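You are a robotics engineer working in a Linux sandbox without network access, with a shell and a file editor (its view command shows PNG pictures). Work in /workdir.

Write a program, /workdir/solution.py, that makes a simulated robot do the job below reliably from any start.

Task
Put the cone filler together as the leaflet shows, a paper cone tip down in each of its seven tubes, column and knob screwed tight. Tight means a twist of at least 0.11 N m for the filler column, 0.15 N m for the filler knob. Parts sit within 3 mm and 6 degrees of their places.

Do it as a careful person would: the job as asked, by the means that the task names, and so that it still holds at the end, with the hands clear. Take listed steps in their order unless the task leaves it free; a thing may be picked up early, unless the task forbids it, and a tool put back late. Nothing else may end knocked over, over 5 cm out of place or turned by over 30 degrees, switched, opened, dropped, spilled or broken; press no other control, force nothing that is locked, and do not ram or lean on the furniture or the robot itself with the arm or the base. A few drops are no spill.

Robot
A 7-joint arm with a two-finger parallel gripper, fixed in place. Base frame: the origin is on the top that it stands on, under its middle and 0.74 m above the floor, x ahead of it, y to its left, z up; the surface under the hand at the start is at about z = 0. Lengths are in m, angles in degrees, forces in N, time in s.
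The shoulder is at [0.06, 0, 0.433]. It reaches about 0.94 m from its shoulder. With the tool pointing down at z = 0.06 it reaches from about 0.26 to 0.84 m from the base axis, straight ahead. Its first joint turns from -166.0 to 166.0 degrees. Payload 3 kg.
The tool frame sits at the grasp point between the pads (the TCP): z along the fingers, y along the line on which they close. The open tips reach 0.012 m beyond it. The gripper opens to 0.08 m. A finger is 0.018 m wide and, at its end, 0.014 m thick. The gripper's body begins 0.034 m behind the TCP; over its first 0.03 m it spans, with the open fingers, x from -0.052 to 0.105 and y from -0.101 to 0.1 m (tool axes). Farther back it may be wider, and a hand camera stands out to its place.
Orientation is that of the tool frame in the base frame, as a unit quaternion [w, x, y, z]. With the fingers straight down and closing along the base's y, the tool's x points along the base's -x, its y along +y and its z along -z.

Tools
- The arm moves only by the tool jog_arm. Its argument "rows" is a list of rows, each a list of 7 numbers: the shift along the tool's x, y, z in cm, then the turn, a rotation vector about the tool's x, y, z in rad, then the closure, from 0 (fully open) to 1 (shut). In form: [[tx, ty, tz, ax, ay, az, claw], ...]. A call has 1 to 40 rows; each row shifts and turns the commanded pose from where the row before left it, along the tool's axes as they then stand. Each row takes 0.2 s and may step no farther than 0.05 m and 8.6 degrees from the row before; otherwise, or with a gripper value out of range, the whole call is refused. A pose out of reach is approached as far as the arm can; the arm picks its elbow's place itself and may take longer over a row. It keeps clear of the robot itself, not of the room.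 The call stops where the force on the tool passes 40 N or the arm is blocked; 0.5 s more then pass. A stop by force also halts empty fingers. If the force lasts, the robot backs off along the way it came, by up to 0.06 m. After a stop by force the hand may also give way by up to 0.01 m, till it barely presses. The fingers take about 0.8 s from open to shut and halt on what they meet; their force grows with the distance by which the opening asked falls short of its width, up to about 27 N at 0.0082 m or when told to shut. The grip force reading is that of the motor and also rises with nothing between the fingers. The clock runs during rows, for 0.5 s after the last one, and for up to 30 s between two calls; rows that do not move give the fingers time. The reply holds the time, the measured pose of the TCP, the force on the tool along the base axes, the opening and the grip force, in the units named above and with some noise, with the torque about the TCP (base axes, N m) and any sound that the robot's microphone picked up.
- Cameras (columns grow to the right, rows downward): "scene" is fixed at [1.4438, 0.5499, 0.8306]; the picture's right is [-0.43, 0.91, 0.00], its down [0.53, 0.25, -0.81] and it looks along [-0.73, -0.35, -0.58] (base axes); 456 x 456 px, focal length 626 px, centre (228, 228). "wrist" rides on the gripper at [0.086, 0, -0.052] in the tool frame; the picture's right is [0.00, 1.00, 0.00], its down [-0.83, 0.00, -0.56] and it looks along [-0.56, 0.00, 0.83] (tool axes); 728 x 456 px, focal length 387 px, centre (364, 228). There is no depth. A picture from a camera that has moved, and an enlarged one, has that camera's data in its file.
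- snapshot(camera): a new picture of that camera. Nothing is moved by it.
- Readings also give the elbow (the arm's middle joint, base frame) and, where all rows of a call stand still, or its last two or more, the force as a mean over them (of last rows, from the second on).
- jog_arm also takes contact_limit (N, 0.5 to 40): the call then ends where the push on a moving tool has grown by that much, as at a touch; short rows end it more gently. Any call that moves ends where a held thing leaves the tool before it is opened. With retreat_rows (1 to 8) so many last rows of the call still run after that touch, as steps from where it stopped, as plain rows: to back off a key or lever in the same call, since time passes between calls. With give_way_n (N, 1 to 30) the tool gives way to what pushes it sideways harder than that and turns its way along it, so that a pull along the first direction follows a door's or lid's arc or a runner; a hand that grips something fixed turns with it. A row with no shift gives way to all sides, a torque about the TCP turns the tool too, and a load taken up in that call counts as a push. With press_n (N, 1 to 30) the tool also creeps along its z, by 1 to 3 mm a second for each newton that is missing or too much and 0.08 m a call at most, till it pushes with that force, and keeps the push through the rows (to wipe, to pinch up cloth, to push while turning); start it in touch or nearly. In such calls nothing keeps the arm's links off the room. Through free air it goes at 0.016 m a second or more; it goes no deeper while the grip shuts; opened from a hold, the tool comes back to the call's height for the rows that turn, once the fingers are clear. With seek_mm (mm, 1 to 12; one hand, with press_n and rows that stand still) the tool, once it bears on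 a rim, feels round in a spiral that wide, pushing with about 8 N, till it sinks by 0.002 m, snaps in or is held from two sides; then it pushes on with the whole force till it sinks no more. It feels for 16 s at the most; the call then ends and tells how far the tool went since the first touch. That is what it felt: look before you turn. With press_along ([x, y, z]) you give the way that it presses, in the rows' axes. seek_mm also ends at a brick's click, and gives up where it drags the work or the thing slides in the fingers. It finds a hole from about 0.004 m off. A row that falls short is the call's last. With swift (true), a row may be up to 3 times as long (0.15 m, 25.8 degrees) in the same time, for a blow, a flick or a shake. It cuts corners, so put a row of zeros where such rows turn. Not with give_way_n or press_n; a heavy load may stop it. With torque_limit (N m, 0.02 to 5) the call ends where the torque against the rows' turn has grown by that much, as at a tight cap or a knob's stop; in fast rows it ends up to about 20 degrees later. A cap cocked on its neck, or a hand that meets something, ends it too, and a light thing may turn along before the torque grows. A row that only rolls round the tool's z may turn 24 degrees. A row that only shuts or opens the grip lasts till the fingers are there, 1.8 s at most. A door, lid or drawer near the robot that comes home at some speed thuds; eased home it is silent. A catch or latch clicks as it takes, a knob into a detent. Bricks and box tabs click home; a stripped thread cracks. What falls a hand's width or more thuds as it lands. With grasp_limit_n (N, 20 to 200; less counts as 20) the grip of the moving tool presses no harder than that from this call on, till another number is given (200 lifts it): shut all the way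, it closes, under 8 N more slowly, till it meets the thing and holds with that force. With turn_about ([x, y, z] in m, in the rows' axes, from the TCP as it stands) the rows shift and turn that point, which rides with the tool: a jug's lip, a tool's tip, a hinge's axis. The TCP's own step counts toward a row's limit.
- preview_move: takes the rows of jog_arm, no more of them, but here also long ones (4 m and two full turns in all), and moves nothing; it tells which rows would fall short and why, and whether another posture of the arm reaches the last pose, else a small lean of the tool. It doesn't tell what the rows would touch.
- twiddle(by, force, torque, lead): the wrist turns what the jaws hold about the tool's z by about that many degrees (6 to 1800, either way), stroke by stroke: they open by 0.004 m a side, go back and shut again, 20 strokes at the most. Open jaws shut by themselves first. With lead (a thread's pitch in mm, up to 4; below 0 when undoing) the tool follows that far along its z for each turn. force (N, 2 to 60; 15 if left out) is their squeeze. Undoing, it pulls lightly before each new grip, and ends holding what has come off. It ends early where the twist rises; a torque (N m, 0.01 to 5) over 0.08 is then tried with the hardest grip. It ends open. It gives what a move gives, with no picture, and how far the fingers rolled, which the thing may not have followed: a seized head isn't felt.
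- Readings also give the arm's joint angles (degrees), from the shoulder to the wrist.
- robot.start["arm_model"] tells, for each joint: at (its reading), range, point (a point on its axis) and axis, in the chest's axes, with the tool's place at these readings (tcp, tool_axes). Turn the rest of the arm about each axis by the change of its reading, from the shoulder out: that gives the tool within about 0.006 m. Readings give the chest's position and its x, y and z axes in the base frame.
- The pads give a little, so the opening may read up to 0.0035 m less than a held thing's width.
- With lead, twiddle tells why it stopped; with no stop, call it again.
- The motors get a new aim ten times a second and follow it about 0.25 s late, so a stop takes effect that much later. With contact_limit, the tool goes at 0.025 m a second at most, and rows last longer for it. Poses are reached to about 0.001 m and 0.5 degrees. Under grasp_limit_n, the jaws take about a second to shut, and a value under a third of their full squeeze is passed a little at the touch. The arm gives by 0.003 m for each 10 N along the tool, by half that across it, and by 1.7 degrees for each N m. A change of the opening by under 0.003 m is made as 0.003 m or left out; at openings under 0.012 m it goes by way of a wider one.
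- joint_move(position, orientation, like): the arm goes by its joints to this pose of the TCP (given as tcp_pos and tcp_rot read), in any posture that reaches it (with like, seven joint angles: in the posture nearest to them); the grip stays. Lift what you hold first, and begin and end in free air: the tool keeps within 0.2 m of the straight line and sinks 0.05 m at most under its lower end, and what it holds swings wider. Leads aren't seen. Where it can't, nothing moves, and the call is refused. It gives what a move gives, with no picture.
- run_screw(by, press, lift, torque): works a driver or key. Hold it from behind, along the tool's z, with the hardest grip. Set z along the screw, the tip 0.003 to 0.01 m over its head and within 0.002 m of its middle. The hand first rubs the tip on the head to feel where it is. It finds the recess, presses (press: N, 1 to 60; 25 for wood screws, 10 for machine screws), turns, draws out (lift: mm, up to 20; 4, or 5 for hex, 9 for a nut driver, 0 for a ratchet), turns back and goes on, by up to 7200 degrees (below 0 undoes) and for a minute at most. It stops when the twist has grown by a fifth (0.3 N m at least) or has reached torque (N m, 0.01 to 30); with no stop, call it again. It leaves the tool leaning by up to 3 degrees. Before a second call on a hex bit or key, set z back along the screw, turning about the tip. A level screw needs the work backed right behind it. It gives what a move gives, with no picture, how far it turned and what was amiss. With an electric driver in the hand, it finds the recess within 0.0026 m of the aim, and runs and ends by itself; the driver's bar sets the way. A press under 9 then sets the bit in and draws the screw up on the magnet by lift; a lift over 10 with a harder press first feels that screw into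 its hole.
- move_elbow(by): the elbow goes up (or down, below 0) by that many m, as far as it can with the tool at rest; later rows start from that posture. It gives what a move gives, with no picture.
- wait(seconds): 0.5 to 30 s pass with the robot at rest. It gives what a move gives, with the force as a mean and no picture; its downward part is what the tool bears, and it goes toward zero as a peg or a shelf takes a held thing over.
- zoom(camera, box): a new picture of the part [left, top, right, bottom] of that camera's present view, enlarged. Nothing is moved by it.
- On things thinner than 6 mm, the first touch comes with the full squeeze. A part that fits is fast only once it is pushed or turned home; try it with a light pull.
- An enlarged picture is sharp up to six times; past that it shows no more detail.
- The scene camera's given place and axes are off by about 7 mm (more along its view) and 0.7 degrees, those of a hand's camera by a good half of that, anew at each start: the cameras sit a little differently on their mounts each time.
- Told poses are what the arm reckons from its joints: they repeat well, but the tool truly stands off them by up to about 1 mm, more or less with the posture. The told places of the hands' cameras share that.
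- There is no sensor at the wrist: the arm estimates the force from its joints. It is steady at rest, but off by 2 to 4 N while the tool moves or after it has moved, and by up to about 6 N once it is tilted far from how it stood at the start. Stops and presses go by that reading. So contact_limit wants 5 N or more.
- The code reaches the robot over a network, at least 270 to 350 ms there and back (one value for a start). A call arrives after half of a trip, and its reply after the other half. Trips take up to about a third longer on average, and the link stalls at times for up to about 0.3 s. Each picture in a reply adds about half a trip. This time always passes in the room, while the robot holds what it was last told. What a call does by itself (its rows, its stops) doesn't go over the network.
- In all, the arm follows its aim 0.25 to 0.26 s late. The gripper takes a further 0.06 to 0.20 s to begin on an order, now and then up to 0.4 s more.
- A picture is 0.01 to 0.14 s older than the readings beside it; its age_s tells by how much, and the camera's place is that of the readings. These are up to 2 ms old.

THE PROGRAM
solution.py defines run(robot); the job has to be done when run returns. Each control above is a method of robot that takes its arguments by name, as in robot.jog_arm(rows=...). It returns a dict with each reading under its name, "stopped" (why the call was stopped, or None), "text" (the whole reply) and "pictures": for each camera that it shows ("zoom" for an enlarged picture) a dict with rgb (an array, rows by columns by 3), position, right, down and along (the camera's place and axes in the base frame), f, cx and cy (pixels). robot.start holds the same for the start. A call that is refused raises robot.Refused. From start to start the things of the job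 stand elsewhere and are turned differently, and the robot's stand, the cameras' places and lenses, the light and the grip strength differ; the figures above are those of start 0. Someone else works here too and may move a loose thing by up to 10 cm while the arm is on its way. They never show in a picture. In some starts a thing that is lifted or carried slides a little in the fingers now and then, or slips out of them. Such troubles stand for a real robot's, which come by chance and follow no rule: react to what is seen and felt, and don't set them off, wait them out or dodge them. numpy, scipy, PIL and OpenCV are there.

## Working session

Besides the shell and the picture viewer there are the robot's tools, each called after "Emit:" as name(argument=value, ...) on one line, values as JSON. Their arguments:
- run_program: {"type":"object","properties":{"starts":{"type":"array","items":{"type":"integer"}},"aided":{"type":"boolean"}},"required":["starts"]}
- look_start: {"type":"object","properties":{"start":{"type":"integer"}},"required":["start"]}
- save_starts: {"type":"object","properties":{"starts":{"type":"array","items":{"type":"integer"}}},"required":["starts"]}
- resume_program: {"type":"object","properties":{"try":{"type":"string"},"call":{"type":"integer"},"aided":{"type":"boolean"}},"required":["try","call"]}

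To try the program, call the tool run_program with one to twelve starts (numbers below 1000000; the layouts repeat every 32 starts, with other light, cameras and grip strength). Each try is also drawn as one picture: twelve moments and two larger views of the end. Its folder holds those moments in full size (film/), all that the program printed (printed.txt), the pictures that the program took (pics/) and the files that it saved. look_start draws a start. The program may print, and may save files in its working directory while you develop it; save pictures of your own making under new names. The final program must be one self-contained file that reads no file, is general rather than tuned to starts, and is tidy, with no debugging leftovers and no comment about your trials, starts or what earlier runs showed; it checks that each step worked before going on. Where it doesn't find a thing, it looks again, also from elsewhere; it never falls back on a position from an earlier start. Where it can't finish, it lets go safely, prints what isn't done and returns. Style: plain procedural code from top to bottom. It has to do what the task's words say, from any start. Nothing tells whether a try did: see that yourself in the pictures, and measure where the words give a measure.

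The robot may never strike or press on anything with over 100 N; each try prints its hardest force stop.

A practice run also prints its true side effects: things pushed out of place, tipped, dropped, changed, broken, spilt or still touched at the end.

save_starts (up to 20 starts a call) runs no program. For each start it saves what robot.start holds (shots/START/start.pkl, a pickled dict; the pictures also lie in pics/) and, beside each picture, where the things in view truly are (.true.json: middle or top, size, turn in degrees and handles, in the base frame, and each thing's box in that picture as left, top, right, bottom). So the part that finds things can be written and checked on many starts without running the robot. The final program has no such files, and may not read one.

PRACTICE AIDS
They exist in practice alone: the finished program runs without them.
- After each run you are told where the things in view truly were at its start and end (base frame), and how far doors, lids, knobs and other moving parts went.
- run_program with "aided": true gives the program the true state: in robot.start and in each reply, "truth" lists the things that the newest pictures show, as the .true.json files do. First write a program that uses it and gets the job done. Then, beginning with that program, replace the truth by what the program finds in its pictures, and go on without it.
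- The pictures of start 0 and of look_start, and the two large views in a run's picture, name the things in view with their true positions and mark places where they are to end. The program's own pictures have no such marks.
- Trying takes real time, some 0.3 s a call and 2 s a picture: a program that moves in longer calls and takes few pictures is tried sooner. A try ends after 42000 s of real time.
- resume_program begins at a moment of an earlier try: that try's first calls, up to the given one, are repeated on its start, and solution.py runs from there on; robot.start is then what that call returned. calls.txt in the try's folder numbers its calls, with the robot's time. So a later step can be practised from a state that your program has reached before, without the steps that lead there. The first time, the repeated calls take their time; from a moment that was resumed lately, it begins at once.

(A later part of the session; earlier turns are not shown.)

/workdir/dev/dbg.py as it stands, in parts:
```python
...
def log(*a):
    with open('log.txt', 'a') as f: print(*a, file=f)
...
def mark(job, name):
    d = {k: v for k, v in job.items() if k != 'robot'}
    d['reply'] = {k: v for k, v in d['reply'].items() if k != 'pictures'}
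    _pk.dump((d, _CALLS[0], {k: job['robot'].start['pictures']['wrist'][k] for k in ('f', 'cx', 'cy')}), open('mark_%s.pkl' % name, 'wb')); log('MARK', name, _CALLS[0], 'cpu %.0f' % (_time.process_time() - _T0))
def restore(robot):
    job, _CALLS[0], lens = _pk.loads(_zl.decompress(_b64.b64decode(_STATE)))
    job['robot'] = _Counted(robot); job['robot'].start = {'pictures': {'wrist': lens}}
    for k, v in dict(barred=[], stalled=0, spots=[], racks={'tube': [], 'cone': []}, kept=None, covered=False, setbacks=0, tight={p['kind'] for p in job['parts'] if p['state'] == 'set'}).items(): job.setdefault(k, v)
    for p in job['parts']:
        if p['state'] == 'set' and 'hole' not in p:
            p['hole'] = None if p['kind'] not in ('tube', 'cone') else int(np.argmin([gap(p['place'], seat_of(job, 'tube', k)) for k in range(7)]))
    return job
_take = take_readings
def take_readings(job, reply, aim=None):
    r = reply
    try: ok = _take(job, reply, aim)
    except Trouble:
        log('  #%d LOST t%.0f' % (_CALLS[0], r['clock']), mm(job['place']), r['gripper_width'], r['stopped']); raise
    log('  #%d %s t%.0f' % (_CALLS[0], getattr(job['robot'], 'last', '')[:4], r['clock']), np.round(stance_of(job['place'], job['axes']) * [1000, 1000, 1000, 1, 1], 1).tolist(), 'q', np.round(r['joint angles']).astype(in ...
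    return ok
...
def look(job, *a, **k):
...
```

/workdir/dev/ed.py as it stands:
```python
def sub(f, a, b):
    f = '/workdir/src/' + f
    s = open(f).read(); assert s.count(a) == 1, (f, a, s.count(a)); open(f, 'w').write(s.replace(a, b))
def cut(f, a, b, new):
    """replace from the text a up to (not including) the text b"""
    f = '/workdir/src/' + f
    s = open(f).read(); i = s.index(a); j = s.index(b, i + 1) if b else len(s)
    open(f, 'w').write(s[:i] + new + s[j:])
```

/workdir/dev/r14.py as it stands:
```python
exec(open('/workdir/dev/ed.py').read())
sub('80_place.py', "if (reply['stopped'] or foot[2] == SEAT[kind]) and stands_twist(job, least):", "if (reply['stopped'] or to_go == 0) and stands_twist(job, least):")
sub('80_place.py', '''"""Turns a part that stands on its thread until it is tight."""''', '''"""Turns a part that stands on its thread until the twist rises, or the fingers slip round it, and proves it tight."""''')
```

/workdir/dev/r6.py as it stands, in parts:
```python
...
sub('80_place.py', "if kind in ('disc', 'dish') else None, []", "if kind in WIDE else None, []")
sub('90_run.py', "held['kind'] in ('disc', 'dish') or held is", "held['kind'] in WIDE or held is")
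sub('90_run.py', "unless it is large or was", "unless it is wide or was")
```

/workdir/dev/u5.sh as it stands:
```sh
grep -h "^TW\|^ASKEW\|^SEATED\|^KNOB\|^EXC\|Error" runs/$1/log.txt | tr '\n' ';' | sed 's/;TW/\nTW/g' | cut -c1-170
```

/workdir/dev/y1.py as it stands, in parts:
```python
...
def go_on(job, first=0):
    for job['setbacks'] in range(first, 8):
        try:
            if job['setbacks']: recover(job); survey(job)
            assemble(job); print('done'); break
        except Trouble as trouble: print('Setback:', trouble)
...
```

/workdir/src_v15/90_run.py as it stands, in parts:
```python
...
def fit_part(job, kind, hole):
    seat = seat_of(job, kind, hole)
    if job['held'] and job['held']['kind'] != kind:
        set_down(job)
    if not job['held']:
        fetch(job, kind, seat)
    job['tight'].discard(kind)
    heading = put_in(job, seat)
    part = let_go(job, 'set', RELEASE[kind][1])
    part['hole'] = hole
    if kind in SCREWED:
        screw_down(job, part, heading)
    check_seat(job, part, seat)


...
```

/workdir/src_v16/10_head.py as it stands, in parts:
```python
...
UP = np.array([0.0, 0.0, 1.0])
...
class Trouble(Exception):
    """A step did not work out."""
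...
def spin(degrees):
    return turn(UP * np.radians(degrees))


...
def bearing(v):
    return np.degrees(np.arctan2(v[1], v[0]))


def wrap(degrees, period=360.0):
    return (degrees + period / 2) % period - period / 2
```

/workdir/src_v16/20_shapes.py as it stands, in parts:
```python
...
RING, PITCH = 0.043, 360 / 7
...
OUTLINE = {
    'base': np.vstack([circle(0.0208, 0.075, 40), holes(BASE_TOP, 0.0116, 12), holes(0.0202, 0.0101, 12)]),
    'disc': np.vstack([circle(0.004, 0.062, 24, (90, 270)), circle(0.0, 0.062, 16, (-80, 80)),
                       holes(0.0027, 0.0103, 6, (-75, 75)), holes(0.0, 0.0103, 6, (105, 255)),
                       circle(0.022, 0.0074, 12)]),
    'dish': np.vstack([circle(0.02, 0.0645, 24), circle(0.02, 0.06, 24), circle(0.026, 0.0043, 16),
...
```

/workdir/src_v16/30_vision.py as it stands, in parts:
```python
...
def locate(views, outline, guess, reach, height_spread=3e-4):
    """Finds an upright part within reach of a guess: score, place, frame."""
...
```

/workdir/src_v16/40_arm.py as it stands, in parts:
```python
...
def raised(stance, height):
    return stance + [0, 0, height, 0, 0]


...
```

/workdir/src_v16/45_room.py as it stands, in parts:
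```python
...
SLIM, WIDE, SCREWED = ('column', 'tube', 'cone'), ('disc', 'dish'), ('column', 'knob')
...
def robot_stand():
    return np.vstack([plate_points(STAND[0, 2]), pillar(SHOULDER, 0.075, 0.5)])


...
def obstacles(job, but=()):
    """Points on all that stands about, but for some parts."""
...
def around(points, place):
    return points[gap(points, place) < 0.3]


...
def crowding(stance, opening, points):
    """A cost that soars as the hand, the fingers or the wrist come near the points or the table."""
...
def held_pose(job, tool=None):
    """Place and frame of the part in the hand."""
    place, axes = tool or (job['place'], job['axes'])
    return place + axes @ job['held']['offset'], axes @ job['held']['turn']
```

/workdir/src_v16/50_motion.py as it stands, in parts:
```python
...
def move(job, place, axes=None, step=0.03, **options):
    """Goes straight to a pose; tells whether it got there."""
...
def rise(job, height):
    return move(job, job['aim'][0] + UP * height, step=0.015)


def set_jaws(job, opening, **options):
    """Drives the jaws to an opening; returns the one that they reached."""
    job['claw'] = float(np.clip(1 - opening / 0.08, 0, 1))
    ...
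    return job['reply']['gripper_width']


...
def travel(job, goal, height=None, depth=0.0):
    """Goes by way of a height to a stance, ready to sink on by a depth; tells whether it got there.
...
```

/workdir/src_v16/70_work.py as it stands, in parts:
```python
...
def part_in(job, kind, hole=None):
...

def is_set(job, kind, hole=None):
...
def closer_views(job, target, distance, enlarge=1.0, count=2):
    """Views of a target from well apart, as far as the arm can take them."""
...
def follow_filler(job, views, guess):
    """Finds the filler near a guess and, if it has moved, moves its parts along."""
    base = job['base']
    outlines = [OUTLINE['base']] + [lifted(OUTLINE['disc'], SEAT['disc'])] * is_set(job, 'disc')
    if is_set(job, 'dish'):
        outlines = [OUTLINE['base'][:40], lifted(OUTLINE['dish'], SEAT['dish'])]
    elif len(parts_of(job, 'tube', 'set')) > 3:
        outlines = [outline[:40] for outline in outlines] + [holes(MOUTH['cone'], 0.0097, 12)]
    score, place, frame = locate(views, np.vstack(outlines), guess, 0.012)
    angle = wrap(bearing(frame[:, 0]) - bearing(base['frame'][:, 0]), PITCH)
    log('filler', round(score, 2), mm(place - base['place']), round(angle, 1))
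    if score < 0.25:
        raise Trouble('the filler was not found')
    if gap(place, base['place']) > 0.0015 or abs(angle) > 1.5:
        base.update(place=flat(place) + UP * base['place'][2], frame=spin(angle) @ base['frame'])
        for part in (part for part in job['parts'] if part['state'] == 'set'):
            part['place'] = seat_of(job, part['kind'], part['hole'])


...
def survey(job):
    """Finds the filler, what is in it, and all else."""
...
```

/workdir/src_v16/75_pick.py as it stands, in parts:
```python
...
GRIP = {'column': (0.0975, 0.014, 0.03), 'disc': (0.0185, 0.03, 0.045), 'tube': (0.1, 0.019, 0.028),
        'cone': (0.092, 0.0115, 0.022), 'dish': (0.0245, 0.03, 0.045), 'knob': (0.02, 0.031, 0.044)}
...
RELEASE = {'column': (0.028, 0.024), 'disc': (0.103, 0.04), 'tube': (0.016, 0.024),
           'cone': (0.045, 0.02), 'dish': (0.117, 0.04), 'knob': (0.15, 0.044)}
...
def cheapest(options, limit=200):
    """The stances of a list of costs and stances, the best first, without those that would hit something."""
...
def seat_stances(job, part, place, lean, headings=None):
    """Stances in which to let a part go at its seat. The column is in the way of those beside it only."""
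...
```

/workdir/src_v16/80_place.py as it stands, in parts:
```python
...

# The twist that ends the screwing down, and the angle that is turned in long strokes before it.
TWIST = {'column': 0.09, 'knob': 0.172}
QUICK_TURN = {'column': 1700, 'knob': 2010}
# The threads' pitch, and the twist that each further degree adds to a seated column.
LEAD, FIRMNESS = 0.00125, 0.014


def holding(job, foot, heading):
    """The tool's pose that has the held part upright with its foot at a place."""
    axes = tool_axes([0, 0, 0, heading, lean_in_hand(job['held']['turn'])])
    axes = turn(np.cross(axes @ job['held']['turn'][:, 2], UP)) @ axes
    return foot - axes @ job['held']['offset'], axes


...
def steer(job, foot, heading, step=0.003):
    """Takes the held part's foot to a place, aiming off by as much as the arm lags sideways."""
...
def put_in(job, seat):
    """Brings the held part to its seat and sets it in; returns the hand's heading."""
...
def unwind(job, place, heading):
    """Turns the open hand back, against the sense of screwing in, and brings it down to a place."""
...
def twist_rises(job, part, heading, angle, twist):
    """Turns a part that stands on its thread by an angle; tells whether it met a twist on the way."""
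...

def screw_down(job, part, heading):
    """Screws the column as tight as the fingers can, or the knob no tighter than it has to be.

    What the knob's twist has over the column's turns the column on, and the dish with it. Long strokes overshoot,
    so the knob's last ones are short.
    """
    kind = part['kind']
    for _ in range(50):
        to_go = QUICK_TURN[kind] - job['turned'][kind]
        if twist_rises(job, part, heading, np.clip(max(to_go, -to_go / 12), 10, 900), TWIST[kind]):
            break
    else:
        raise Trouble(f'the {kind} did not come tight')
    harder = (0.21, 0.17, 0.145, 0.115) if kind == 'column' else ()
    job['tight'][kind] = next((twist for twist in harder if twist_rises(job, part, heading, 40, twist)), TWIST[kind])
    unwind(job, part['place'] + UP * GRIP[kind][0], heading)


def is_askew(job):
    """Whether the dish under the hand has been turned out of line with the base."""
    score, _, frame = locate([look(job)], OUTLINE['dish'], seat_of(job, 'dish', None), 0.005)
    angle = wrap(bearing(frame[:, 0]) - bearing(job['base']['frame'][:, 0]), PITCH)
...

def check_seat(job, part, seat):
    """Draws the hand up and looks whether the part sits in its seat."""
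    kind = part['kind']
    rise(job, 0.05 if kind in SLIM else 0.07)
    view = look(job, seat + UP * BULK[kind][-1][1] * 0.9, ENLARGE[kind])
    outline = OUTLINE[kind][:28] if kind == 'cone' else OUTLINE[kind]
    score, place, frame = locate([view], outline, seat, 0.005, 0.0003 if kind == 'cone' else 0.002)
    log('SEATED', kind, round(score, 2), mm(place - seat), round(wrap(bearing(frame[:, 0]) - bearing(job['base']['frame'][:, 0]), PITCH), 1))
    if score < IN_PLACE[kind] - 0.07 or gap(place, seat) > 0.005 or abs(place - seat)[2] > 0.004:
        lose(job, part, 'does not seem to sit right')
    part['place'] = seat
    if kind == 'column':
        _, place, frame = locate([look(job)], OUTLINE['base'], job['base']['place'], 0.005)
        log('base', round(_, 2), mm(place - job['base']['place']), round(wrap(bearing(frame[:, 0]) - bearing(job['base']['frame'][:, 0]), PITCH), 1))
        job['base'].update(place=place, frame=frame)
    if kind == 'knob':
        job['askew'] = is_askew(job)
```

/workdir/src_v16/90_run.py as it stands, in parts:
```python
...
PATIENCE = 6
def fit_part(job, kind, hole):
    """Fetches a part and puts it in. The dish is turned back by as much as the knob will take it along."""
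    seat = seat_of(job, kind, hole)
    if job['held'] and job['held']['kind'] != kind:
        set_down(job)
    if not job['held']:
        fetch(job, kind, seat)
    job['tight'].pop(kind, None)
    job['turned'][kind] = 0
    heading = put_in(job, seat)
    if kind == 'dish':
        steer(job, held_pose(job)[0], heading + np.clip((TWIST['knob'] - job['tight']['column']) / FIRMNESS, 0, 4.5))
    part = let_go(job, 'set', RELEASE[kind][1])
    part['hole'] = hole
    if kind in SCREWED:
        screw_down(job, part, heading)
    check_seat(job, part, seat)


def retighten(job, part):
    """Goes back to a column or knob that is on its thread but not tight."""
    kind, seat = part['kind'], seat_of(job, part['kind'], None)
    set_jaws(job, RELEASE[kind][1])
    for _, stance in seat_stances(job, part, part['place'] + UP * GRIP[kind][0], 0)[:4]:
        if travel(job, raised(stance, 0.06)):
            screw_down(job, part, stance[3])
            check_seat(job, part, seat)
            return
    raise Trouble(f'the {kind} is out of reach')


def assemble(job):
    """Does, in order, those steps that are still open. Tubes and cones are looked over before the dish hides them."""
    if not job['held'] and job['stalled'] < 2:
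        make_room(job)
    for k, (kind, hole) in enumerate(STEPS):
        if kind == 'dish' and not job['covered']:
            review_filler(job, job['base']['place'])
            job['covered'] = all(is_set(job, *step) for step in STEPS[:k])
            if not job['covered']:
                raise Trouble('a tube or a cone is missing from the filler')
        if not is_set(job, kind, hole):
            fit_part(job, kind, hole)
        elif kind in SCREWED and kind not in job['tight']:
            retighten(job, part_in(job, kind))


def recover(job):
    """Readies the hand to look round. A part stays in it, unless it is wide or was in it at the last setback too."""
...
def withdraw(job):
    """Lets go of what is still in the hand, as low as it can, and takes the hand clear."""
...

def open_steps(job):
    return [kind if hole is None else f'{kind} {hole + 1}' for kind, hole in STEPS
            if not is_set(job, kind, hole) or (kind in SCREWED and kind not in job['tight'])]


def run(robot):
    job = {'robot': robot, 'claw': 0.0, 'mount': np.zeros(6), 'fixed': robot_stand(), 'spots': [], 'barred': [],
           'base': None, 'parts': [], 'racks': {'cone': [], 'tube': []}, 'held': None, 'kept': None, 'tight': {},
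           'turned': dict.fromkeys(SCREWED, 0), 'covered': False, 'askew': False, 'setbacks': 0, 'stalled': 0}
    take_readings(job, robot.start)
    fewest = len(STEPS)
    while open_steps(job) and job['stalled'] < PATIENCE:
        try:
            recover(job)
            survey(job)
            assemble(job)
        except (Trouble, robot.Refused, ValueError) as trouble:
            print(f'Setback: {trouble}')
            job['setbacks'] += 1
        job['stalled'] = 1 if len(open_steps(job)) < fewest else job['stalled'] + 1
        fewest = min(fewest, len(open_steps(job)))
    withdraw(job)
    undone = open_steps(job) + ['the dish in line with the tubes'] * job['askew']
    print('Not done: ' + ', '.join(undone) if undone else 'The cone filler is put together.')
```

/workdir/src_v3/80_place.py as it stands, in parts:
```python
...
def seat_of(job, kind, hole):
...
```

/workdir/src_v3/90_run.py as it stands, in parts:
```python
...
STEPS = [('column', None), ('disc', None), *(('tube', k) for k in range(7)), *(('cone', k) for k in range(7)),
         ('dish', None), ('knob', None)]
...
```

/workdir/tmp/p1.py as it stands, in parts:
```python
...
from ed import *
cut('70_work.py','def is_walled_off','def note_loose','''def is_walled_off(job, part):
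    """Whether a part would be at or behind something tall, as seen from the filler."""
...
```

```bash
cd /workdir && python3 - <<'E'
import sys; sys.path.insert(0,'dev')
from ed import *
cut('80_place.py', "# The twist that ends the screwing down", "\n\ndef holding", '''# The twist that ends the screwing down, and the angle that is turned in long strokes before it.
TWIST = {'column': 0.09, 'knob': 0.175}
QUICK_TURN = {'column': 1700, 'knob': 2010}
LEAD = 0.00125
''')
cut('80_place.py', "def screw_down", "def check_seat", '''def screw_down(job, part, heading):
    """Screws a part down until its twist has been met twice, and the column on from there as far as the fingers can.

    What the knob's twist has over the column's turns the column on, and the dish with it. Long strokes overshoot,
    so the knob's last ones are short.
    """
    kind, met = part['kind'], 0
    for _ in range(50):
        to_go = QUICK_TURN[kind] - job['turned'][kind]
        met += twist_rises(job, part, heading, np.clip(max(to_go, -to_go / 12), 10, 900), TWIST[kind])
        if met == 2:
            break
    else:
        raise Trouble(f'the {kind} did not come tight')
    if kind == 'column':
        twist_rises(job, part, heading, 70, 0.23)
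    unwind(job, part['place'] + UP * GRIP[kind][0], heading)
    job['tight'].add(kind)


''')
sub('80_place.py', """    if kind == 'knob':
        job['askew'] = is_askew(job)
""", '''

def dish_angle(job):
    """How far the dish is turned out of line with the base. The knob turns it clockwise, if at all."""
    seat = seat_of(job, 'dish', None)
    views = closer_views(job, seat + UP * 0.02, 0.25, 1.5)
    score, _, frame = locate(views, OUTLINE['dish'], seat, 0.005) if views else (0, None, None)
    if score < 0.3:
        raise Trouble('the dish was not made out')
    log('ASKEW', round(score, 2), round(wrap(bearing(frame[:, 0]) - bearing(job['base']['frame'][:, 0]), PITCH), 1))
    return wrap(bearing(frame[:, 0]) - bearing(job['base']['frame'][:, 0]) + 14, PITCH) - 14


def turn_dish(job, angle):
    """Takes the dish by its rim and turns it round the column."""
    middle, points = seat_of(job, 'dish', None) + UP * 0.026, obstacles(job, [part_in(job, 'dish')])
    stances = [np.array([*(middle + spin(heading) @ [0, side * 0.0615, 0]), heading, 0])
               for heading in range(0, 360, 30) for side in (-1, 1)]
    set_jaws(job, 0.016)
    for stance in cheapest([(crowding(stance, 0.016, around(points, middle)), stance) for stance in stances])[:4]:
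        if travel(job, raised(stance, 0.06), depth=0.06) and move(job, stance[:3], step=0.01, contact_limit=8):
            set_jaws(job, 0)
            rows = np.tile([0, 0, 0, *(job['axes'].T @ UP * np.radians(angle / 10)), job['claw']], (10, 1))
            axis = job['axes'].T @ (middle - job['place'])
            take_readings(job, job['robot'].jog_arm(rows=rows.tolist(), turn_about=axis.tolist()))
            set_jaws(job, 0.016)
            rise(job, 0.06)
            return
    raise Trouble('the rim of the dish is out of reach')
''')
sub('90_run.py', """    job['tight'].pop(kind, None)
    job['turned'][kind] = 0
    heading = put_in(job, seat)
    if kind == 'dish':
        steer(job, held_pose(job)[0], heading + np.clip((TWIST['knob'] - job['tight']['column']) / FIRMNESS, 0, 4.5))
""", """    job['tight'].discard(kind)
    job['turned'][kind] = 0
    heading = put_in(job, seat)
""")
sub('90_run.py', """    \"\"\"Fetches a part and puts it in. The dish is turned back by as much as the knob will take it along.\"\"\"
""", "")
sub('90_run.py', "def assemble(job):", '''def line_up_dish(job):
    """Turns the dish back if the knob took it along. That eases the knob, which is then tightened again."""
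    for allowed in (3.5, 4.5, 5.5):
        angle = dish_angle(job)
        if abs(angle) < allowed:
            job['in line'] = True
            return
        job['tight'].discard('knob')
        turn_dish(job, 1 - angle)
        retighten(job, part_in(job, 'knob'))
    raise Trouble('the dish would not stay in line')


def assemble(job):''')
sub('90_run.py', """            retighten(job, part_in(job, kind))

""", """            retighten(job, part_in(job, kind))
    line_up_dish(job)

""")
cut('90_run.py', "def open_steps", None, '''def open_steps(job):
    steps = [kind if hole is None else f'{kind} {hole + 1}' for kind, hole in STEPS
             if not is_set(job, kind, hole) or (kind in SCREWED and kind not in job['tight'])]
    return steps if job['in line'] else steps + ['dish in line with the tubes']


def run(robot):
    job = {'robot': robot, 'claw': 0.0, 'mount': np.zeros(6), 'fixed': robot_stand(), 'spots': [], 'barred': [],
           'base': None, 'parts': [], 'racks': {'cone': [], 'tube': []}, 'held': None, 'kept': None, 'tight': set(),
           'turned': {'column': 0, 'knob': 0}, 'covered': False, 'in line': False, 'setbacks': 0, 'stalled': 0}
    take_readings(job, robot.start)
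    fewest = len(open_steps(job))
    while open_steps(job) and job['stalled'] < PATIENCE:
        try:
            recover(job)
            survey(job)
            assemble(job)
        except (Trouble, robot.Refused, ValueError) as trouble:
            print(f'Setback: {trouble}')
            job['setbacks'] += 1
        job['stalled'] = 1 if len(open_steps(job)) < fewest else job['stalled'] + 1
        fewest = min(fewest, len(open_steps(job)))
    withdraw(job)
    print('Not done: ' + ', '.join(open_steps(job)) if open_steps(job) else 'The cone filler is put together.')
''')
E
cat > dev/x32.py <<'E'
exec_src = None
def knob_angle(job):
    at = seat_of(job, 'knob', None)
    view = look(job, at + UP * 0.02, 3.0)
@guarded
def run(robot):
    job = restore(robot)
    job['tight'] = set(job['tight']); job['in line'] = False
    take_readings(job, job['robot'].wait(seconds=0.5))
    go_on(job)
E
sed -i "s/^    return job$/    job['tight'] = set(job['tight']); job.setdefault('turned', {'column': 0, 'knob': 0}); job.setdefault('in line', False)\n    return job/" dev/dbg.py; grep -n "in line" dev/dbg.py
python3 dev/final.py; python3 dev/mk.py x21 086_start222 knob
```

```text
37:    job['tight'] = set(job['tight']); job.setdefault('turned', {'column': 0, 'knob': 0}); job.setdefault('in line', False)
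undefined set()
lines 1861 long []
/workdir/runs/086_start222/mark_knob.pkl call 523
```

Emit:
resume_program(try="086_start222", call=523)

```text
start 222: the program ran to its end; ended at 1457 s after 100 calls; force stops 0; side effects: none; picture: runs/094_start222/film.png
truly, at the start (base frame, m): filler base middle [0.483, -0.077, 0.017], turned -111.0 degrees; guide disc middle [0.684, -0.143, 0.011], turned -33.0 degrees; cone tube middle [0.816, 0.065, 0.059], turned 175.0 degrees; paper cone middle [0.364, 0.136, 0.061], turned -174.0 degrees; cone tube middle [0.774, 0.069, 0.059], turned 175.0 degrees; paper cone middle [0.322, 0.131, 0.061], turned -174.0 degrees; cone tube middle [0.732, 0.072, 0.059], turned 175.0 degrees; paper cone middle [0.281, 0.127, 0.061], turned -174.0 degrees; cone tube middle [0.691, 0.076, 0.059], turned 175.0 degrees; paper cone middle [0.239, 0.123, 0.061], turned -174.0 degrees; cone tube middle [0.791, 0.017, 0.059], turned 175.0 degrees; paper cone middle [0.349, 0.084, 0.061], turned -174.0 degrees; cone tube middle [0.749, 0.021, 0.059], turned 175.0 degrees; paper cone middle [0.307, 0.08, 0.061], turned -174.0 degrees; cone tube middle [0.707, 0.024, 0.059], turned 175.0 degrees; paper cone middle [0.265, 0.075, 0.061], turned -174.0 degrees
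truly, at the end (base frame, m): filler base middle [0.483, -0.077, 0.017], turned -111.0 degrees; guide disc middle [0.483, -0.077, 0.073], turned -10.0 degrees; cone tube middle [0.522, -0.094, 0.063], turned 38.0 degrees; paper cone middle [0.519, -0.057, 0.069], turned 159.0 degrees; paper cone middle [0.454, -0.046, 0.069], turned 173.0 degrees; paper cone middle [0.459, -0.113, 0.069], turned 94.0 degrees; cone tube middle [0.52, -0.057, 0.063], turned -139.0 degrees; paper cone middle [0.523, -0.093, 0.069], turned 136.0 degrees; paper cone middle [0.489, -0.035, 0.069], turned -121.0 degrees; paper cone middle [0.44, -0.08, 0.069], turned 60.0 degrees; cone tube middle [0.49, -0.035, 0.063], turned -86.0 degrees; paper cone middle [0.494, -0.118, 0.069], turned 163.0 degrees; filling dish middle [0.483, -0.077, 0.129], turned 88.0 degrees; filler knob middle [0.483, -0.077, 0.155], turned -27.0 degrees; leaflet middle [0.557, -0.355, 0.133], turned -179.0 degrees; peg block middle [0.589, 0.102, 0.011], turned -172.0 degrees
Setback: the dish would not stay in line
done
```

```bash
cd /workdir && sh dev/u5.sh 094_start222; cut -c1-170 runs/094_start222/log.txt | sed 's/ q \[[^]]*\]//' | sed -n 8,42p
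```

```text
ASKEW 0.6 -6.5
TW knob 10 0.175 0.0 2070.0 True
TW knob 10 0.175 0.0 2070.0 True;SEATED knob 0.82 [-0.2, -0.7, 1.4] 21.6;ASKEW 0.61 -6.6
TW knob 10 0.175 0.0 2070.0 True
TW knob 10 0.175 0.0 2070.0 True;SEATED knob 0.84 [-0.1, 0.2, 0.5] 21.6;ASKEW 0.6 -7.0
TW knob 10 0.175 0.0 2070.0 True
TW knob 10 0.175 0.0 2070.0 True;SEATED knob 0.84 [-0.2, 0.7, -0.8] 21.6;ASKEW 0.59 -0.0;
ASKEW 0.6 -6.5
  #529 jog_ t1230 [509.2, -81.5, 298.2, -190.5, 10.2] F [0.5, 2.3, 0.3] M [-0.32, 0.17, 0.03] w 0.016 0.0  
cheapest [(3.8, [0.43, -0.11, 0.14, 120.0, 0.0]), (3.8, [0.43, -0.11, 0.14, 300.0, 0.0])]
way 7.7 0.298 32.2
  #530 join t1232 [429.0, -107.6, 202.0, -240.0, 0.0] F [0.2, 2.1, 1.1] M [-0.13, 0.08, 0.14] w 0.016 0.0  
  #531 jog_ t1235 [429.4, -107.9, 141.9, -239.8, 0.0] F [0.1, 1.1, 1.1] M [-0.2, 0.08, 0.09] w 0.016 0.1  
  #532 jog_ t1236 [430.2, -108.4, 142.4, -240.4, 0.1] F [2.9, 0.8, 1.2] M [-0.2, 0.11, -0.17] w 0.005 19.9  
  #533 jog_ t1239 [434.5, -114.3, 142.3, -233.0, -0.1] F [1.2, 0.6, -0.8] M [-0.22, -0.03, -0.2] w 0.005 20.4 NOT 
  #534 jog_ t1241 [434.5, -114.2, 142.2, -232.5, -0.1] F [-0.2, 1.2, -0.3] M [-0.11, -0.02, 0.13] w 0.0162 0.0  
  #535 jog_ t1242 [433.7, -114.3, 202.7, -232.5, 0.0] F [1.1, 1.1, -1.3] M [-0.1, 0.21, 0.12] w 0.0162 0.1  
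  #536 jog_ t1244 [433.8, -114.3, 202.4, -232.5, -0.1] F [1.1, 1.1, -1.2] M [-0.1, 0.21, 0.13] w 0.0442 0.1  
way 4.0 0.222 24.2
  #537 join t1246 [482.4, -77.2, 222.3, 85.5, 0.1] F [0.6, 0.7, 0.6] M [-0.05, 0.18, 0.1] w 0.0442 0.1  
  #538 jog_ t1247 [482.6, -76.8, 164.3, 85.8, 0.1] F [-0.3, 2.3, 0.9] M [-0.18, 0.17, 0.16] w 0.0442 0.1  
  #539 jog_ t1248 [482.7, -76.8, 164.2, 85.8, 0.1] F [-0.3, 2.0, 1.0] M [-0.26, 0.14, 0.25] w 0.0442 0.1  
  #540 jog_ t1250 [482.8, -76.7, 162.6, 85.8, 0.1] F [0.7, 1.5, 0.3] M [-0.24, 0.09, 0.11] w 0.0442 0.1  
  TEXT twiddle mean force: [0.37, 1.18, 0.62] | fingers rolled: 0.0 | strokes: 2 | stopped: the twist at the wrist rose to the torque asked for
  #541 twid t1263 [482.6, -76.7, 162.5, 78.6, 0.1] F [0.5, 1.2, 0.6] M [-0.19, 0.17, 0.04] w 0.0479 0.0 NOT the twist at the wrist rose to
TW knob 10 0.175 0.0 2070.0 True
  #542 jog_ t1264 [482.6, -76.8, 164.6, 82.0, 0.1] F [-0.5, 0.9, -0.4] M [-0.11, 0.0, 0.03] w 0.0479 0.1  
  #543 jog_ t1265 [482.7, -76.6, 164.4, 85.5, 0.1] F [0.3, 1.6, 0.0] M [-0.18, 0.32, 0.12] w 0.0479 0.0  
  #544 jog_ t1266 [482.7, -76.6, 162.2, 85.4, 0.1] F [-0.1, 0.8, 0.6] M [-0.07, 0.17, 0.08] w 0.0479 0.1  
  TEXT twiddle mean force: [0.24, 0.82, 0.48] | fingers rolled: 0.0 | strokes: 2 | stopped: the twist at the wrist rose to the torque asked for
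  #545 twid t1280 [482.6, -76.5, 162.2, 82.6, 0.1] F [0.2, 0.9, 0.5] M [-0.02, 0.14, 0.2] w 0.0473 0.2 NOT the twist at the wrist rose to 
TW knob 10 0.175 0.0 2070.0 True
  #546 jog_ t1280 [482.4, -76.3, 164.5, 83.8, 0.1] F [0.8, 1.7, -1.0] M [-0.23, 0.23, 0.29] w 0.0473 0.2  
  #547 jog_ t1282 [482.4, -76.4, 164.4, 85.3, 0.1] F [-0.3, 1.4, -1.0] M [-0.16, 0.11, 0.19] w 0.0473 0.0  
  #548 jog_ t1283 [482.3, -76.6, 162.5, 85.3, 0.1] F [0.6, 1.2, 0.1] M [-0.18, 0.11, 0.17] w 0.0473 0.1  
  #549 jog_ t1284 [482.1, -77.1, 232.7, 85.3, 0.1] F [1.0, 1.2, -0.1] M [-0.13, 0.25, 0.02] w 0.0473 0.0  
  look 2
SEATED knob 0.82 [-0.2, -0.7, 1.4] 21.6
way 14.7 0.298 53.6
  #551 join t1289 [456.3, -72.5, 297.9, -10.3, 9.8] F [0.5, 1.6, -0.6] M [-0.11, 0.11, 0.15] w 0.0473 0.1  
  look 3
way 9.9 0.298 117.5
```

```bash
cd /workdir && python3 - <<'E'
import sys; sys.path.insert(0,'dev')
from ed import *
cut('80_place.py', "# The twist that ends the screwing down", "\n\ndef holding", '''# The twist that ends the screwing down, and the angle that is turned in long strokes before it.
TWIST = {'column': 0.09, 'knob': 0.175}
QUICK_TURN = {'column': 1700, 'knob': 2010}
LEAD = 0.00125
# What the knob's twist has over the column's turns the column on, and the dish with it: the twists that
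# the fingers try on the thin column, and for each the angle by which the dish is then set back beforehand.
SET_BACK = {0.23: 0, 0.18: 0, 0.15: 4, 0.115: 7}
''')
cut('80_place.py', "def screw_down", "def check_seat", '''def run_down(job, part, heading):
    """Screws a part down in long strokes. They overshoot, so for the knob they end short of its seat."""
    kind = part['kind']
    for _ in range(3):
        to_go = QUICK_TURN[kind] - job['turned'][kind]
        if to_go < 10 or twist_rises(job, part, heading, min(to_go, 900), TWIST[kind]):
            break
    unwind(job, part['place'] + UP * GRIP[kind][0], heading)


def screw_home(job, part, heading):
    """Turns a part in short strokes until it has met its twist twice, and the column on as far as the fingers can."""
    kind, met = part['kind'], 0
    for _ in range(50):
        overdue = job['turned'][kind] - QUICK_TURN[kind]
        met += twist_rises(job, part, heading, np.clip(max(-overdue, overdue / 12), 10, 900), TWIST[kind])
        if met == 2:
            break
    else:
        raise Trouble(f'the {kind} did not come tight')
    if kind == 'column':
        reached = next((twist for twist in SET_BACK if twist_rises(job, part, heading, 40, twist)), min(SET_BACK))
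        job['set back'] = SET_BACK[reached]
    job['tight'].add(kind)
    unwind(job, part['place'] + UP * GRIP[kind][0], heading)


''')
sub('80_place.py', '''"""How far the dish is turned out of line with the base. The knob turns it clockwise, if at all."""''', '''"""How far the dish is turned out of line with the base."""''')
sub('80_place.py', "bearing(job['base']['frame'][:, 0]) + 14, PITCH) - 14", "bearing(job['base']['frame'][:, 0]), PITCH)")
sub('70_work.py', "or abs(angle) > 1.5:", "or (abs(angle) > 1.5 and not is_set(job, 'dish')):")
sub('90_run.py', """        screw_down(job, part, heading)
""", """        run_down(job, part, heading)
""")
cut('90_run.py', "def retighten", "def assemble", '''def tighten(job, part):
    """Makes fast a column or knob that is on its thread."""
    kind, seat = part['kind'], seat_of(job, part['kind'], None)
    if kind == 'knob' and job['set back']:
        turn_dish(job, job['set back'] - dish_angle(job))
        job['set back'] = 0
    set_jaws(job, RELEASE[kind][1])
    for _, stance in seat_stances(job, part, part['place'] + UP * GRIP[kind][0], 0)[:4]:
        if travel(job, raised(stance, 0.06), depth=0.06):
            screw_home(job, part, stance[3])
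            check_seat(job, part, seat)
            return
    raise Trouble(f'the {kind} is out of reach')


def line_up_dish(job):
    """Turns the dish on if the knob has left it short of its place. The other way would loosen the column."""
    angle = dish_angle(job)
    if angle > 3.5:
        job['tight'].discard('knob')
        turn_dish(job, 1 - angle)
        tighten(job, part_in(job, 'knob'))
        angle = dish_angle(job)
    if abs(angle) > 6:
        raise Trouble('the dish is out of line')
    job['in line'] = True


''')
sub('90_run.py', """        elif kind in SCREWED and kind not in job['tight']:
            retighten(job, part_in(job, kind))
""", """        if kind in SCREWED and kind not in job['tight']:
            tighten(job, part_in(job, kind))
""")
sub('90_run.py', """'turned': {'column': 0, 'knob': 0}, 'covered': False, 'in line': False, 'setbacks': 0, 'stalled': 0}""",
"""'turned': {'column': 0, 'knob': 0}, 'set back': 0, 'covered': False, 'in line': False,
           'setbacks': 0, 'stalled': 0}""")
E
cat >> dev/y1.py <<'E'
_tighten = tighten
def tighten(job, part):
    log('STEP tighten', part['kind'])
    try: _tighten(job, part)
    except Trouble as t:
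        log('TROUBLE', t); mark(job, 'trouble%d' % _CALLS[0]); raise
    mark(job, 'tight_' + part['kind'])
E
python3 dev/final.py; python3 dev/mk.py y1; grep -n "part\['place'\] = seat" src/80_place.py
```

```text
undefined set()
lines 1875 long []
225:    part['place'] = seat
```

Emit:
run_program(starts=[222,228,257,252])

```text
start 222: the program ran to its end; ended at 1313 s after 562 calls; force stops 0; side effects: none; picture: runs/095_start222/film.png
truly, at the start (base frame, m): filler base middle [0.483, -0.077, 0.017], turned -111.0 degrees; guide disc middle [0.684, -0.143, 0.011], turned -33.0 degrees; cone tube middle [0.816, 0.065, 0.059], turned 175.0 degrees; paper cone middle [0.364, 0.136, 0.061], turned -174.0 degrees; cone tube middle [0.774, 0.069, 0.059], turned 175.0 degrees; paper cone middle [0.322, 0.131, 0.061], turned -174.0 degrees; cone tube middle [0.732, 0.072, 0.059], turned 175.0 degrees; paper cone middle [0.281, 0.127, 0.061], turned -174.0 degrees; cone tube middle [0.691, 0.076, 0.059], turned 175.0 degrees; paper cone middle [0.239, 0.123, 0.061], turned -174.0 degrees; cone tube middle [0.791, 0.017, 0.059], turned 175.0 degrees; paper cone middle [0.349, 0.084, 0.061], turned -174.0 degrees; cone tube middle [0.749, 0.021, 0.059], turned 175.0 degrees; paper cone middle [0.307, 0.08, 0.061], turned -174.0 degrees; cone tube middle [0.707, 0.024, 0.059], turned 175.0 degrees; paper cone middle [0.265, 0.075, 0.061], turned -174.0 degrees
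truly, at the end (base frame, m): filler base middle [0.483, -0.077, 0.017], turned -111.0 degrees; guide disc middle [0.483, -0.077, 0.073], turned -8.0 degrees; cone tube middle [0.523, -0.092, 0.063], turned 38.0 degrees; paper cone middle [0.521, -0.056, 0.069], turned 156.0 degrees; paper cone middle [0.454, -0.045, 0.069], turned 153.0 degrees; paper cone middle [0.458, -0.111, 0.069], turned 78.0 degrees; cone tube middle [0.52, -0.055, 0.063], turned -139.0 degrees; paper cone middle [0.523, -0.093, 0.069], turned 120.0 degrees; paper cone middle [0.49, -0.036, 0.069], turned -139.0 degrees; paper cone middle [0.44, -0.079, 0.069], turned 57.0 degrees; cone tube middle [0.489, -0.034, 0.063], turned -86.0 degrees; paper cone middle [0.494, -0.118, 0.069], turned 161.0 degrees; filling dish middle [0.483, -0.077, 0.129], turned 144.0 degrees; filler knob middle [0.483, -0.077, 0.155], turned -29.0 degrees; leaflet middle [0.557, -0.355, 0.133], turned -179.0 degrees; peg block middle [0.589, 0.102, 0.011], turned -172.0 degrees
The cone filler is put together.

start 228: the program ran to its end; ended at 1309 s after 564 calls; force stops 0; side effects: none; picture: runs/095_start228/film.png
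truly, at the start (base frame, m): filler base middle [0.275, 0.399, 0.017], turned 137.0 degrees; guide disc middle [0.487, 0.457, 0.011], turned 31.0 degrees; cone tube middle [0.434, 0.642, 0.059], turned -145.0 degrees; paper cone middle [0.089, 0.34, 0.061], turned -155.0 degrees; cone tube middle [0.4, 0.618, 0.059], turned -145.0 degrees; paper cone middle [0.051, 0.322, 0.061], turned -155.0 degrees; cone tube middle [0.365, 0.594, 0.059], turned -145.0 degrees; paper cone middle [0.013, 0.304, 0.061], turned -155.0 degrees; cone tube middle [0.331, 0.57, 0.059], turned -145.0 degrees; paper cone middle [-0.025, 0.286, 0.061], turned -155.0 degrees; cone tube middle [0.445, 0.589, 0.059], turned -145.0 degrees; paper cone middle [0.092, 0.286, 0.061], turned -155.0 degrees; cone tube middle [0.411, 0.565, 0.059], turned -145.0 degrees; paper cone middle [0.054, 0.268, 0.061], turned -155.0 degrees; cone tube middle [0.376, 0.541, 0.059], turned -145.0 degrees; paper cone middle [0.016, 0.25, 0.061], turned -155.0 degrees
truly, at the end (base frame, m): filler base middle [0.275, 0.399, 0.017], turned 137.0 degrees; guide disc middle [0.275, 0.399, 0.073], turned 33.0 degrees; paper cone middle [0.316, 0.413, 0.069], turned -150.0 degrees; paper cone middle [0.289, 0.439, 0.069], turned -173.0 degrees; paper cone middle [0.251, 0.435, 0.069], turned -160.0 degrees; cone tube middle [0.288, 0.44, 0.063], turned -76.0 degrees; paper cone middle [0.231, 0.404, 0.069], turned -143.0 degrees; paper cone middle [0.245, 0.368, 0.069], turned -158.0 degrees; cone tube middle [0.251, 0.435, 0.063], turned 19.0 degrees; paper cone middle [0.28, 0.356, 0.069], turned 120.0 degrees; cone tube middle [0.315, 0.414, 0.063], turned -98.0 degrees; paper cone middle [0.312, 0.376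, 0.069], turned 138.0 degrees; filling dish middle [0.275, 0.399, 0.129], turned -22.0 degrees; filler knob middle [0.275, 0.399, 0.155], turned -24.0 degrees; peg block middle [0.212, 0.525, 0.011], turned -143.0 degrees; tube rack middle [0.397, 0.585, 0.013], turned -145.0 degrees
The cone filler is put together.

start 257: the program ran to its end; ended at 1403 s after 597 calls; force stops 0; side effects: none; picture: runs/095_start257/film.png
truly, at the start (base frame, m): filler base middle [0.07, -0.529, 0.017], turned 13.0 degrees; guide disc middle [-0.017, -0.754, 0.011], turned -25.0 degrees; cone tube middle [0.196, -0.81, 0.059], turned 98.0 degrees; paper cone middle [0.254, -0.393, 0.061], turned 92.0 degrees; cone tube middle [0.19, -0.768, 0.059], turned 98.0 degrees; paper cone middle [0.252, -0.351, 0.061], turned 92.0 degrees; cone tube middle [0.184, -0.726, 0.059], turned 98.0 degrees; paper cone middle [0.25, -0.309, 0.061], turned 92.0 degrees; cone tube middle [0.179, -0.685, 0.059], turned 98.0 degrees; paper cone middle [0.249, -0.267, 0.061], turned 92.0 degrees; cone tube middle [0.143, -0.796, 0.059], turned 98.0 degrees; paper cone middle [0.203, -0.374, 0.061], turned 92.0 degrees; cone tube middle [0.138, -0.754, 0.059], turned 98.0 degrees; paper cone middle [0.201, -0.332, 0.061], turned 92.0 degrees; cone tube middle [0.132, -0.712, 0.059], turned 98.0 degrees; paper cone middle [0.2, -0.29, 0.061], turned 92.0 degrees
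truly, at the end (base frame, m): filler base middle [0.07, -0.529, 0.017], turned 13.0 degrees; guide disc middle [0.07, -0.53, 0.073], turned -40.0 degrees; cone tube middle [0.097, -0.563, 0.063], turned -124.0 degrees; paper cone middle [0.113, -0.532, 0.069], turned 108.0 degrees; paper cone middle [0.062, -0.487, 0.069], turned 90.0 degrees; cone tube middle [0.06, -0.488, 0.063], turned 173.0 degrees; paper cone middle [0.032, -0.509, 0.069], turned -6.0 degrees; cone tube middle [0.113, -0.53, 0.063], turned -170.0 degrees; paper cone middle [0.059, -0.571, 0.069], turned 32.0 degrees; cone tube middle [0.06, -0.571, 0.063], turned -136.0 degrees; paper cone middle [0.099, -0.497, 0.069], turned 125.0 degrees; paper cone middle [0.031, -0.547, 0.069], turned 65.0 degrees; cone tube middle [0.096, -0.496, 0.063], turned -108.0 degrees; paper cone middle [0.096, -0.563, 0.069], turned 48.0 degrees; filling dish middle [0.069, -0.53, 0.129], turned 113.0 degrees; filler knob middle [0.07, -0.529, 0.155], turned -135.0 degrees
Setback: the knob slipped out of the fingers
The cone filler is put together.

start 252: the program ran to its end; ended at 1328 s after 567 calls; force stops 0; side effects: none; picture: runs/095_start252/film.png
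truly, at the start (base frame, m): filler base middle [0.325, 0.415, 0.017], turned -153.0 degrees; guide disc middle [0.567, 0.585, 0.011], turned 54.0 degrees; cone tube middle [0.456, 0.715, 0.059], turned -145.0 degrees; paper cone middle [0.065, 0.373, 0.061], turned -128.0 degrees; cone tube middle [0.422, 0.691, 0.059], turned -145.0 degrees; paper cone middle [0.039, 0.34, 0.061], turned -128.0 degrees; cone tube middle [0.387, 0.667, 0.059], turned -145.0 degrees; paper cone middle [0.013, 0.307, 0.061], turned -128.0 degrees; cone tube middle [0.353, 0.642, 0.059], turned -145.0 degrees; paper cone middle [-0.013, 0.274, 0.061], turned -128.0 degrees; cone tube middle [0.468, 0.662, 0.059], turned -145.0 degrees; paper cone middle [0.091, 0.326, 0.061], turned -128.0 degrees; cone tube middle [0.433, 0.638, 0.059], turned -145.0 degrees; paper cone middle [0.065, 0.293, 0.061], turned -128.0 degrees; cone tube middle [0.399, 0.614, 0.059], turned -145.0 degrees; paper cone middle [0.039, 0.26, 0.061], turned -128.0 degrees
truly, at the end (base frame, m): filler base middle [0.325, 0.415, 0.017], turned -153.0 degrees; guide disc middle [0.324, 0.415, 0.073], turned 0.0 degrees; paper cone middle [0.358, 0.441, 0.069], turned -154.0 degrees; paper cone middle [0.326, 0.458, 0.069], turned -115.0 degrees; cone tube middle [0.283, 0.406, 0.063], turned -123.0 degrees; paper cone middle [0.283, 0.404, 0.069], turned -157.0 degrees; cone tube middle [0.324, 0.458, 0.063], turned -55.0 degrees; paper cone middle [0.343, 0.376, 0.069], turned 134.0 degrees; paper cone middle [0.291, 0.441, 0.069], turned -117.0 degrees; cone tube middle [0.291, 0.442, 0.063], turned 50.0 degrees; paper cone middle [0.307, 0.376, 0.069], turned -105.0 degrees; cone tube middle [0.358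, 0.442, 0.063], turned -89.0 degrees; paper cone middle [0.366, 0.406, 0.069], turned 179.0 degrees; filling dish middle [0.324, 0.416, 0.129], turned 48.0 degrees; filler knob middle [0.325, 0.415, 0.155], turned 163.0 degrees; peg block middle [0.23, 0.572, 0.011], turned -134.0 degrees
The cone filler is put together.
```

```bash
cd /workdir; for s in 222 228 257 252; do echo == $s; sh dev/u5.sh 095_start$s | sed 's/SEATED \(tube\|cone\)[^;]*;//g' | sed 's/^TW //' | tr '\n' '|' | sed 's/knob 10 0.175 10.0 [0-9.]* False|/./g' | cut -c1-1100; echo; done
```

```text
== 222
column 900 0.09 900.0 900.0 False|column 800 0.09 423.0 1323.0 True;SEATED column 0.69 [-0.2, -0.1, 0.1] 21.6|column 377 0.09 1.0 1324.0 True|column 376 0.09 2.0 1326.0 True|column 40 0.23 40.0 1366.0 False|column 40 0.18 40.0 1406.0 False|column 40 0.15 40.0 1446.0 False|column 40 0.115 2.0 1448.0 True;SEATED column 0.64 [0.0, 0.2, 0.1] 21.7;SEATED disc 0.83 [0.8, -0.2, 0.4] -0.2;SEATED tube 0.67 |knob 900 0.175 900.0 900.0 False|knob 900 0.175 900.0 1800.0 False|knob 210 0.175 210.0 2010.0 False;SEATED knob 0.84 [0.5, 0.7, 0.1] 21.6;ASKEW 0.61 0.2|......knob 10 0.175 0.0 2070.0 True|knob 10 0.175 0.0 2070.0 True;SEATED knob 0.83 [-0.1, 0.8, -0.2] 21.6;ASKEW 0.6 -2.2;|

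== 228
column 900 0.09 900.0 900.0 False|column 800 0.09 444.0 1344.0 True;SEATED column 0.67 [0.4, 0.0, -0.6] -20.9|column 356 0.09 2.0 1346.0 True|column 354 0.09 3.0 1349.0 True|column 40 0.23 40.0 1389.0 False|column 40 0.18 40.0 1429.0 False|column 40 0.15 2.0 1431.0 True;SEATED column 0.64 [-0.3, -0.1, 0.6] -20.9;SEATED disc 0.83 [-0.3, -0.1, 0.7] -0.1;SEATED tube|knob 900 0.175 900.0 900.0 False|knob 900 0.175 900.0 1800.0 False|knob 210 0.175 210.0 2010.0 False;SEATED knob 0.74 [0.8, -0.0, 1.6] -20.9;ASKEW 0.63 -0.1|......knob 10 0.175 0.0 2070.0 True|knob 10 0.175 0.0 2070.0 True;SEATED knob 0.74 [0.6, 0.1, 0.9] -20.9;ASKEW 0.62 -4.4;|

== 257
column 900 0.09 900.0 900.0 False|column 800 0.09 449.0 1349.0 True;SEATED column 0.6 [-0.3, 0.3, 0.3] -0.1|column 351 0.09 0.0 1349.0 True|column 351 0.09 1.0 1350.0 True|column 40 0.23 40.0 1390.0 False|column 40 0.18 40.0 1430.0 False|column 40 0.15 17.0 1447.0 True;SEATED column 0.61 [-0.0, 0.2, -0.2] -0.2;SEATED disc 0.83 [-0.2, -0.1, 0.8] -0.0;SEATED tube 0.|knob 900 0.175 900.0 900.0 False|knob 900 0.175 900.0 1800.0 False|knob 210 0.175 210.0 2010.0 False;SEATED knob 0.82 [-0.5, -0.3, 1.7] -0.2;ASKEW 0.67 0.0|......knob 10 0.175 0.0 2070.0 True|knob 10 0.175 0.0 2070.0 True;SEATED knob 0.8 [-0.8, 0.6, 1.3] -0.2;ASKEW 0.66 -3.0;|

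== 252
column 900 0.09 900.0 900.0 False|column 800 0.09 424.0 1324.0 True;SEATED column 0.68 [0.0, 0.3, -0.2] 11.7|column 376 0.09 2.0 1326.0 True|column 374 0.09 18.0 1344.0 True|column 40 0.23 40.0 1384.0 False|column 40 0.18 40.0 1424.0 False|column 40 0.15 40.0 1464.0 False|column 40 0.115 22.0 1486.0 True;SEATED column 0.68 [0.1, -0.3, 0.6] 11.7;SEATED disc 0.87 [-0.1, 0.1, 0.2] -0.1;SEATED tube 0.|knob 900 0.175 900.0 900.0 False|knob 900 0.175 900.0 1800.0 False|knob 210 0.175 210.0 2010.0 False;SEATED knob 0.83 [0.2, -0.3, 0.7] 11.7;ASKEW 0.68 -0.2|......knob 10 0.175 0.0 2070.0 True|knob 10 0.175 0.0 2070.0 True;SEATED knob 0.78 [-0.0, -0.0, 1.1] 11.7;ASKEW 0.67 -4.7;|
```

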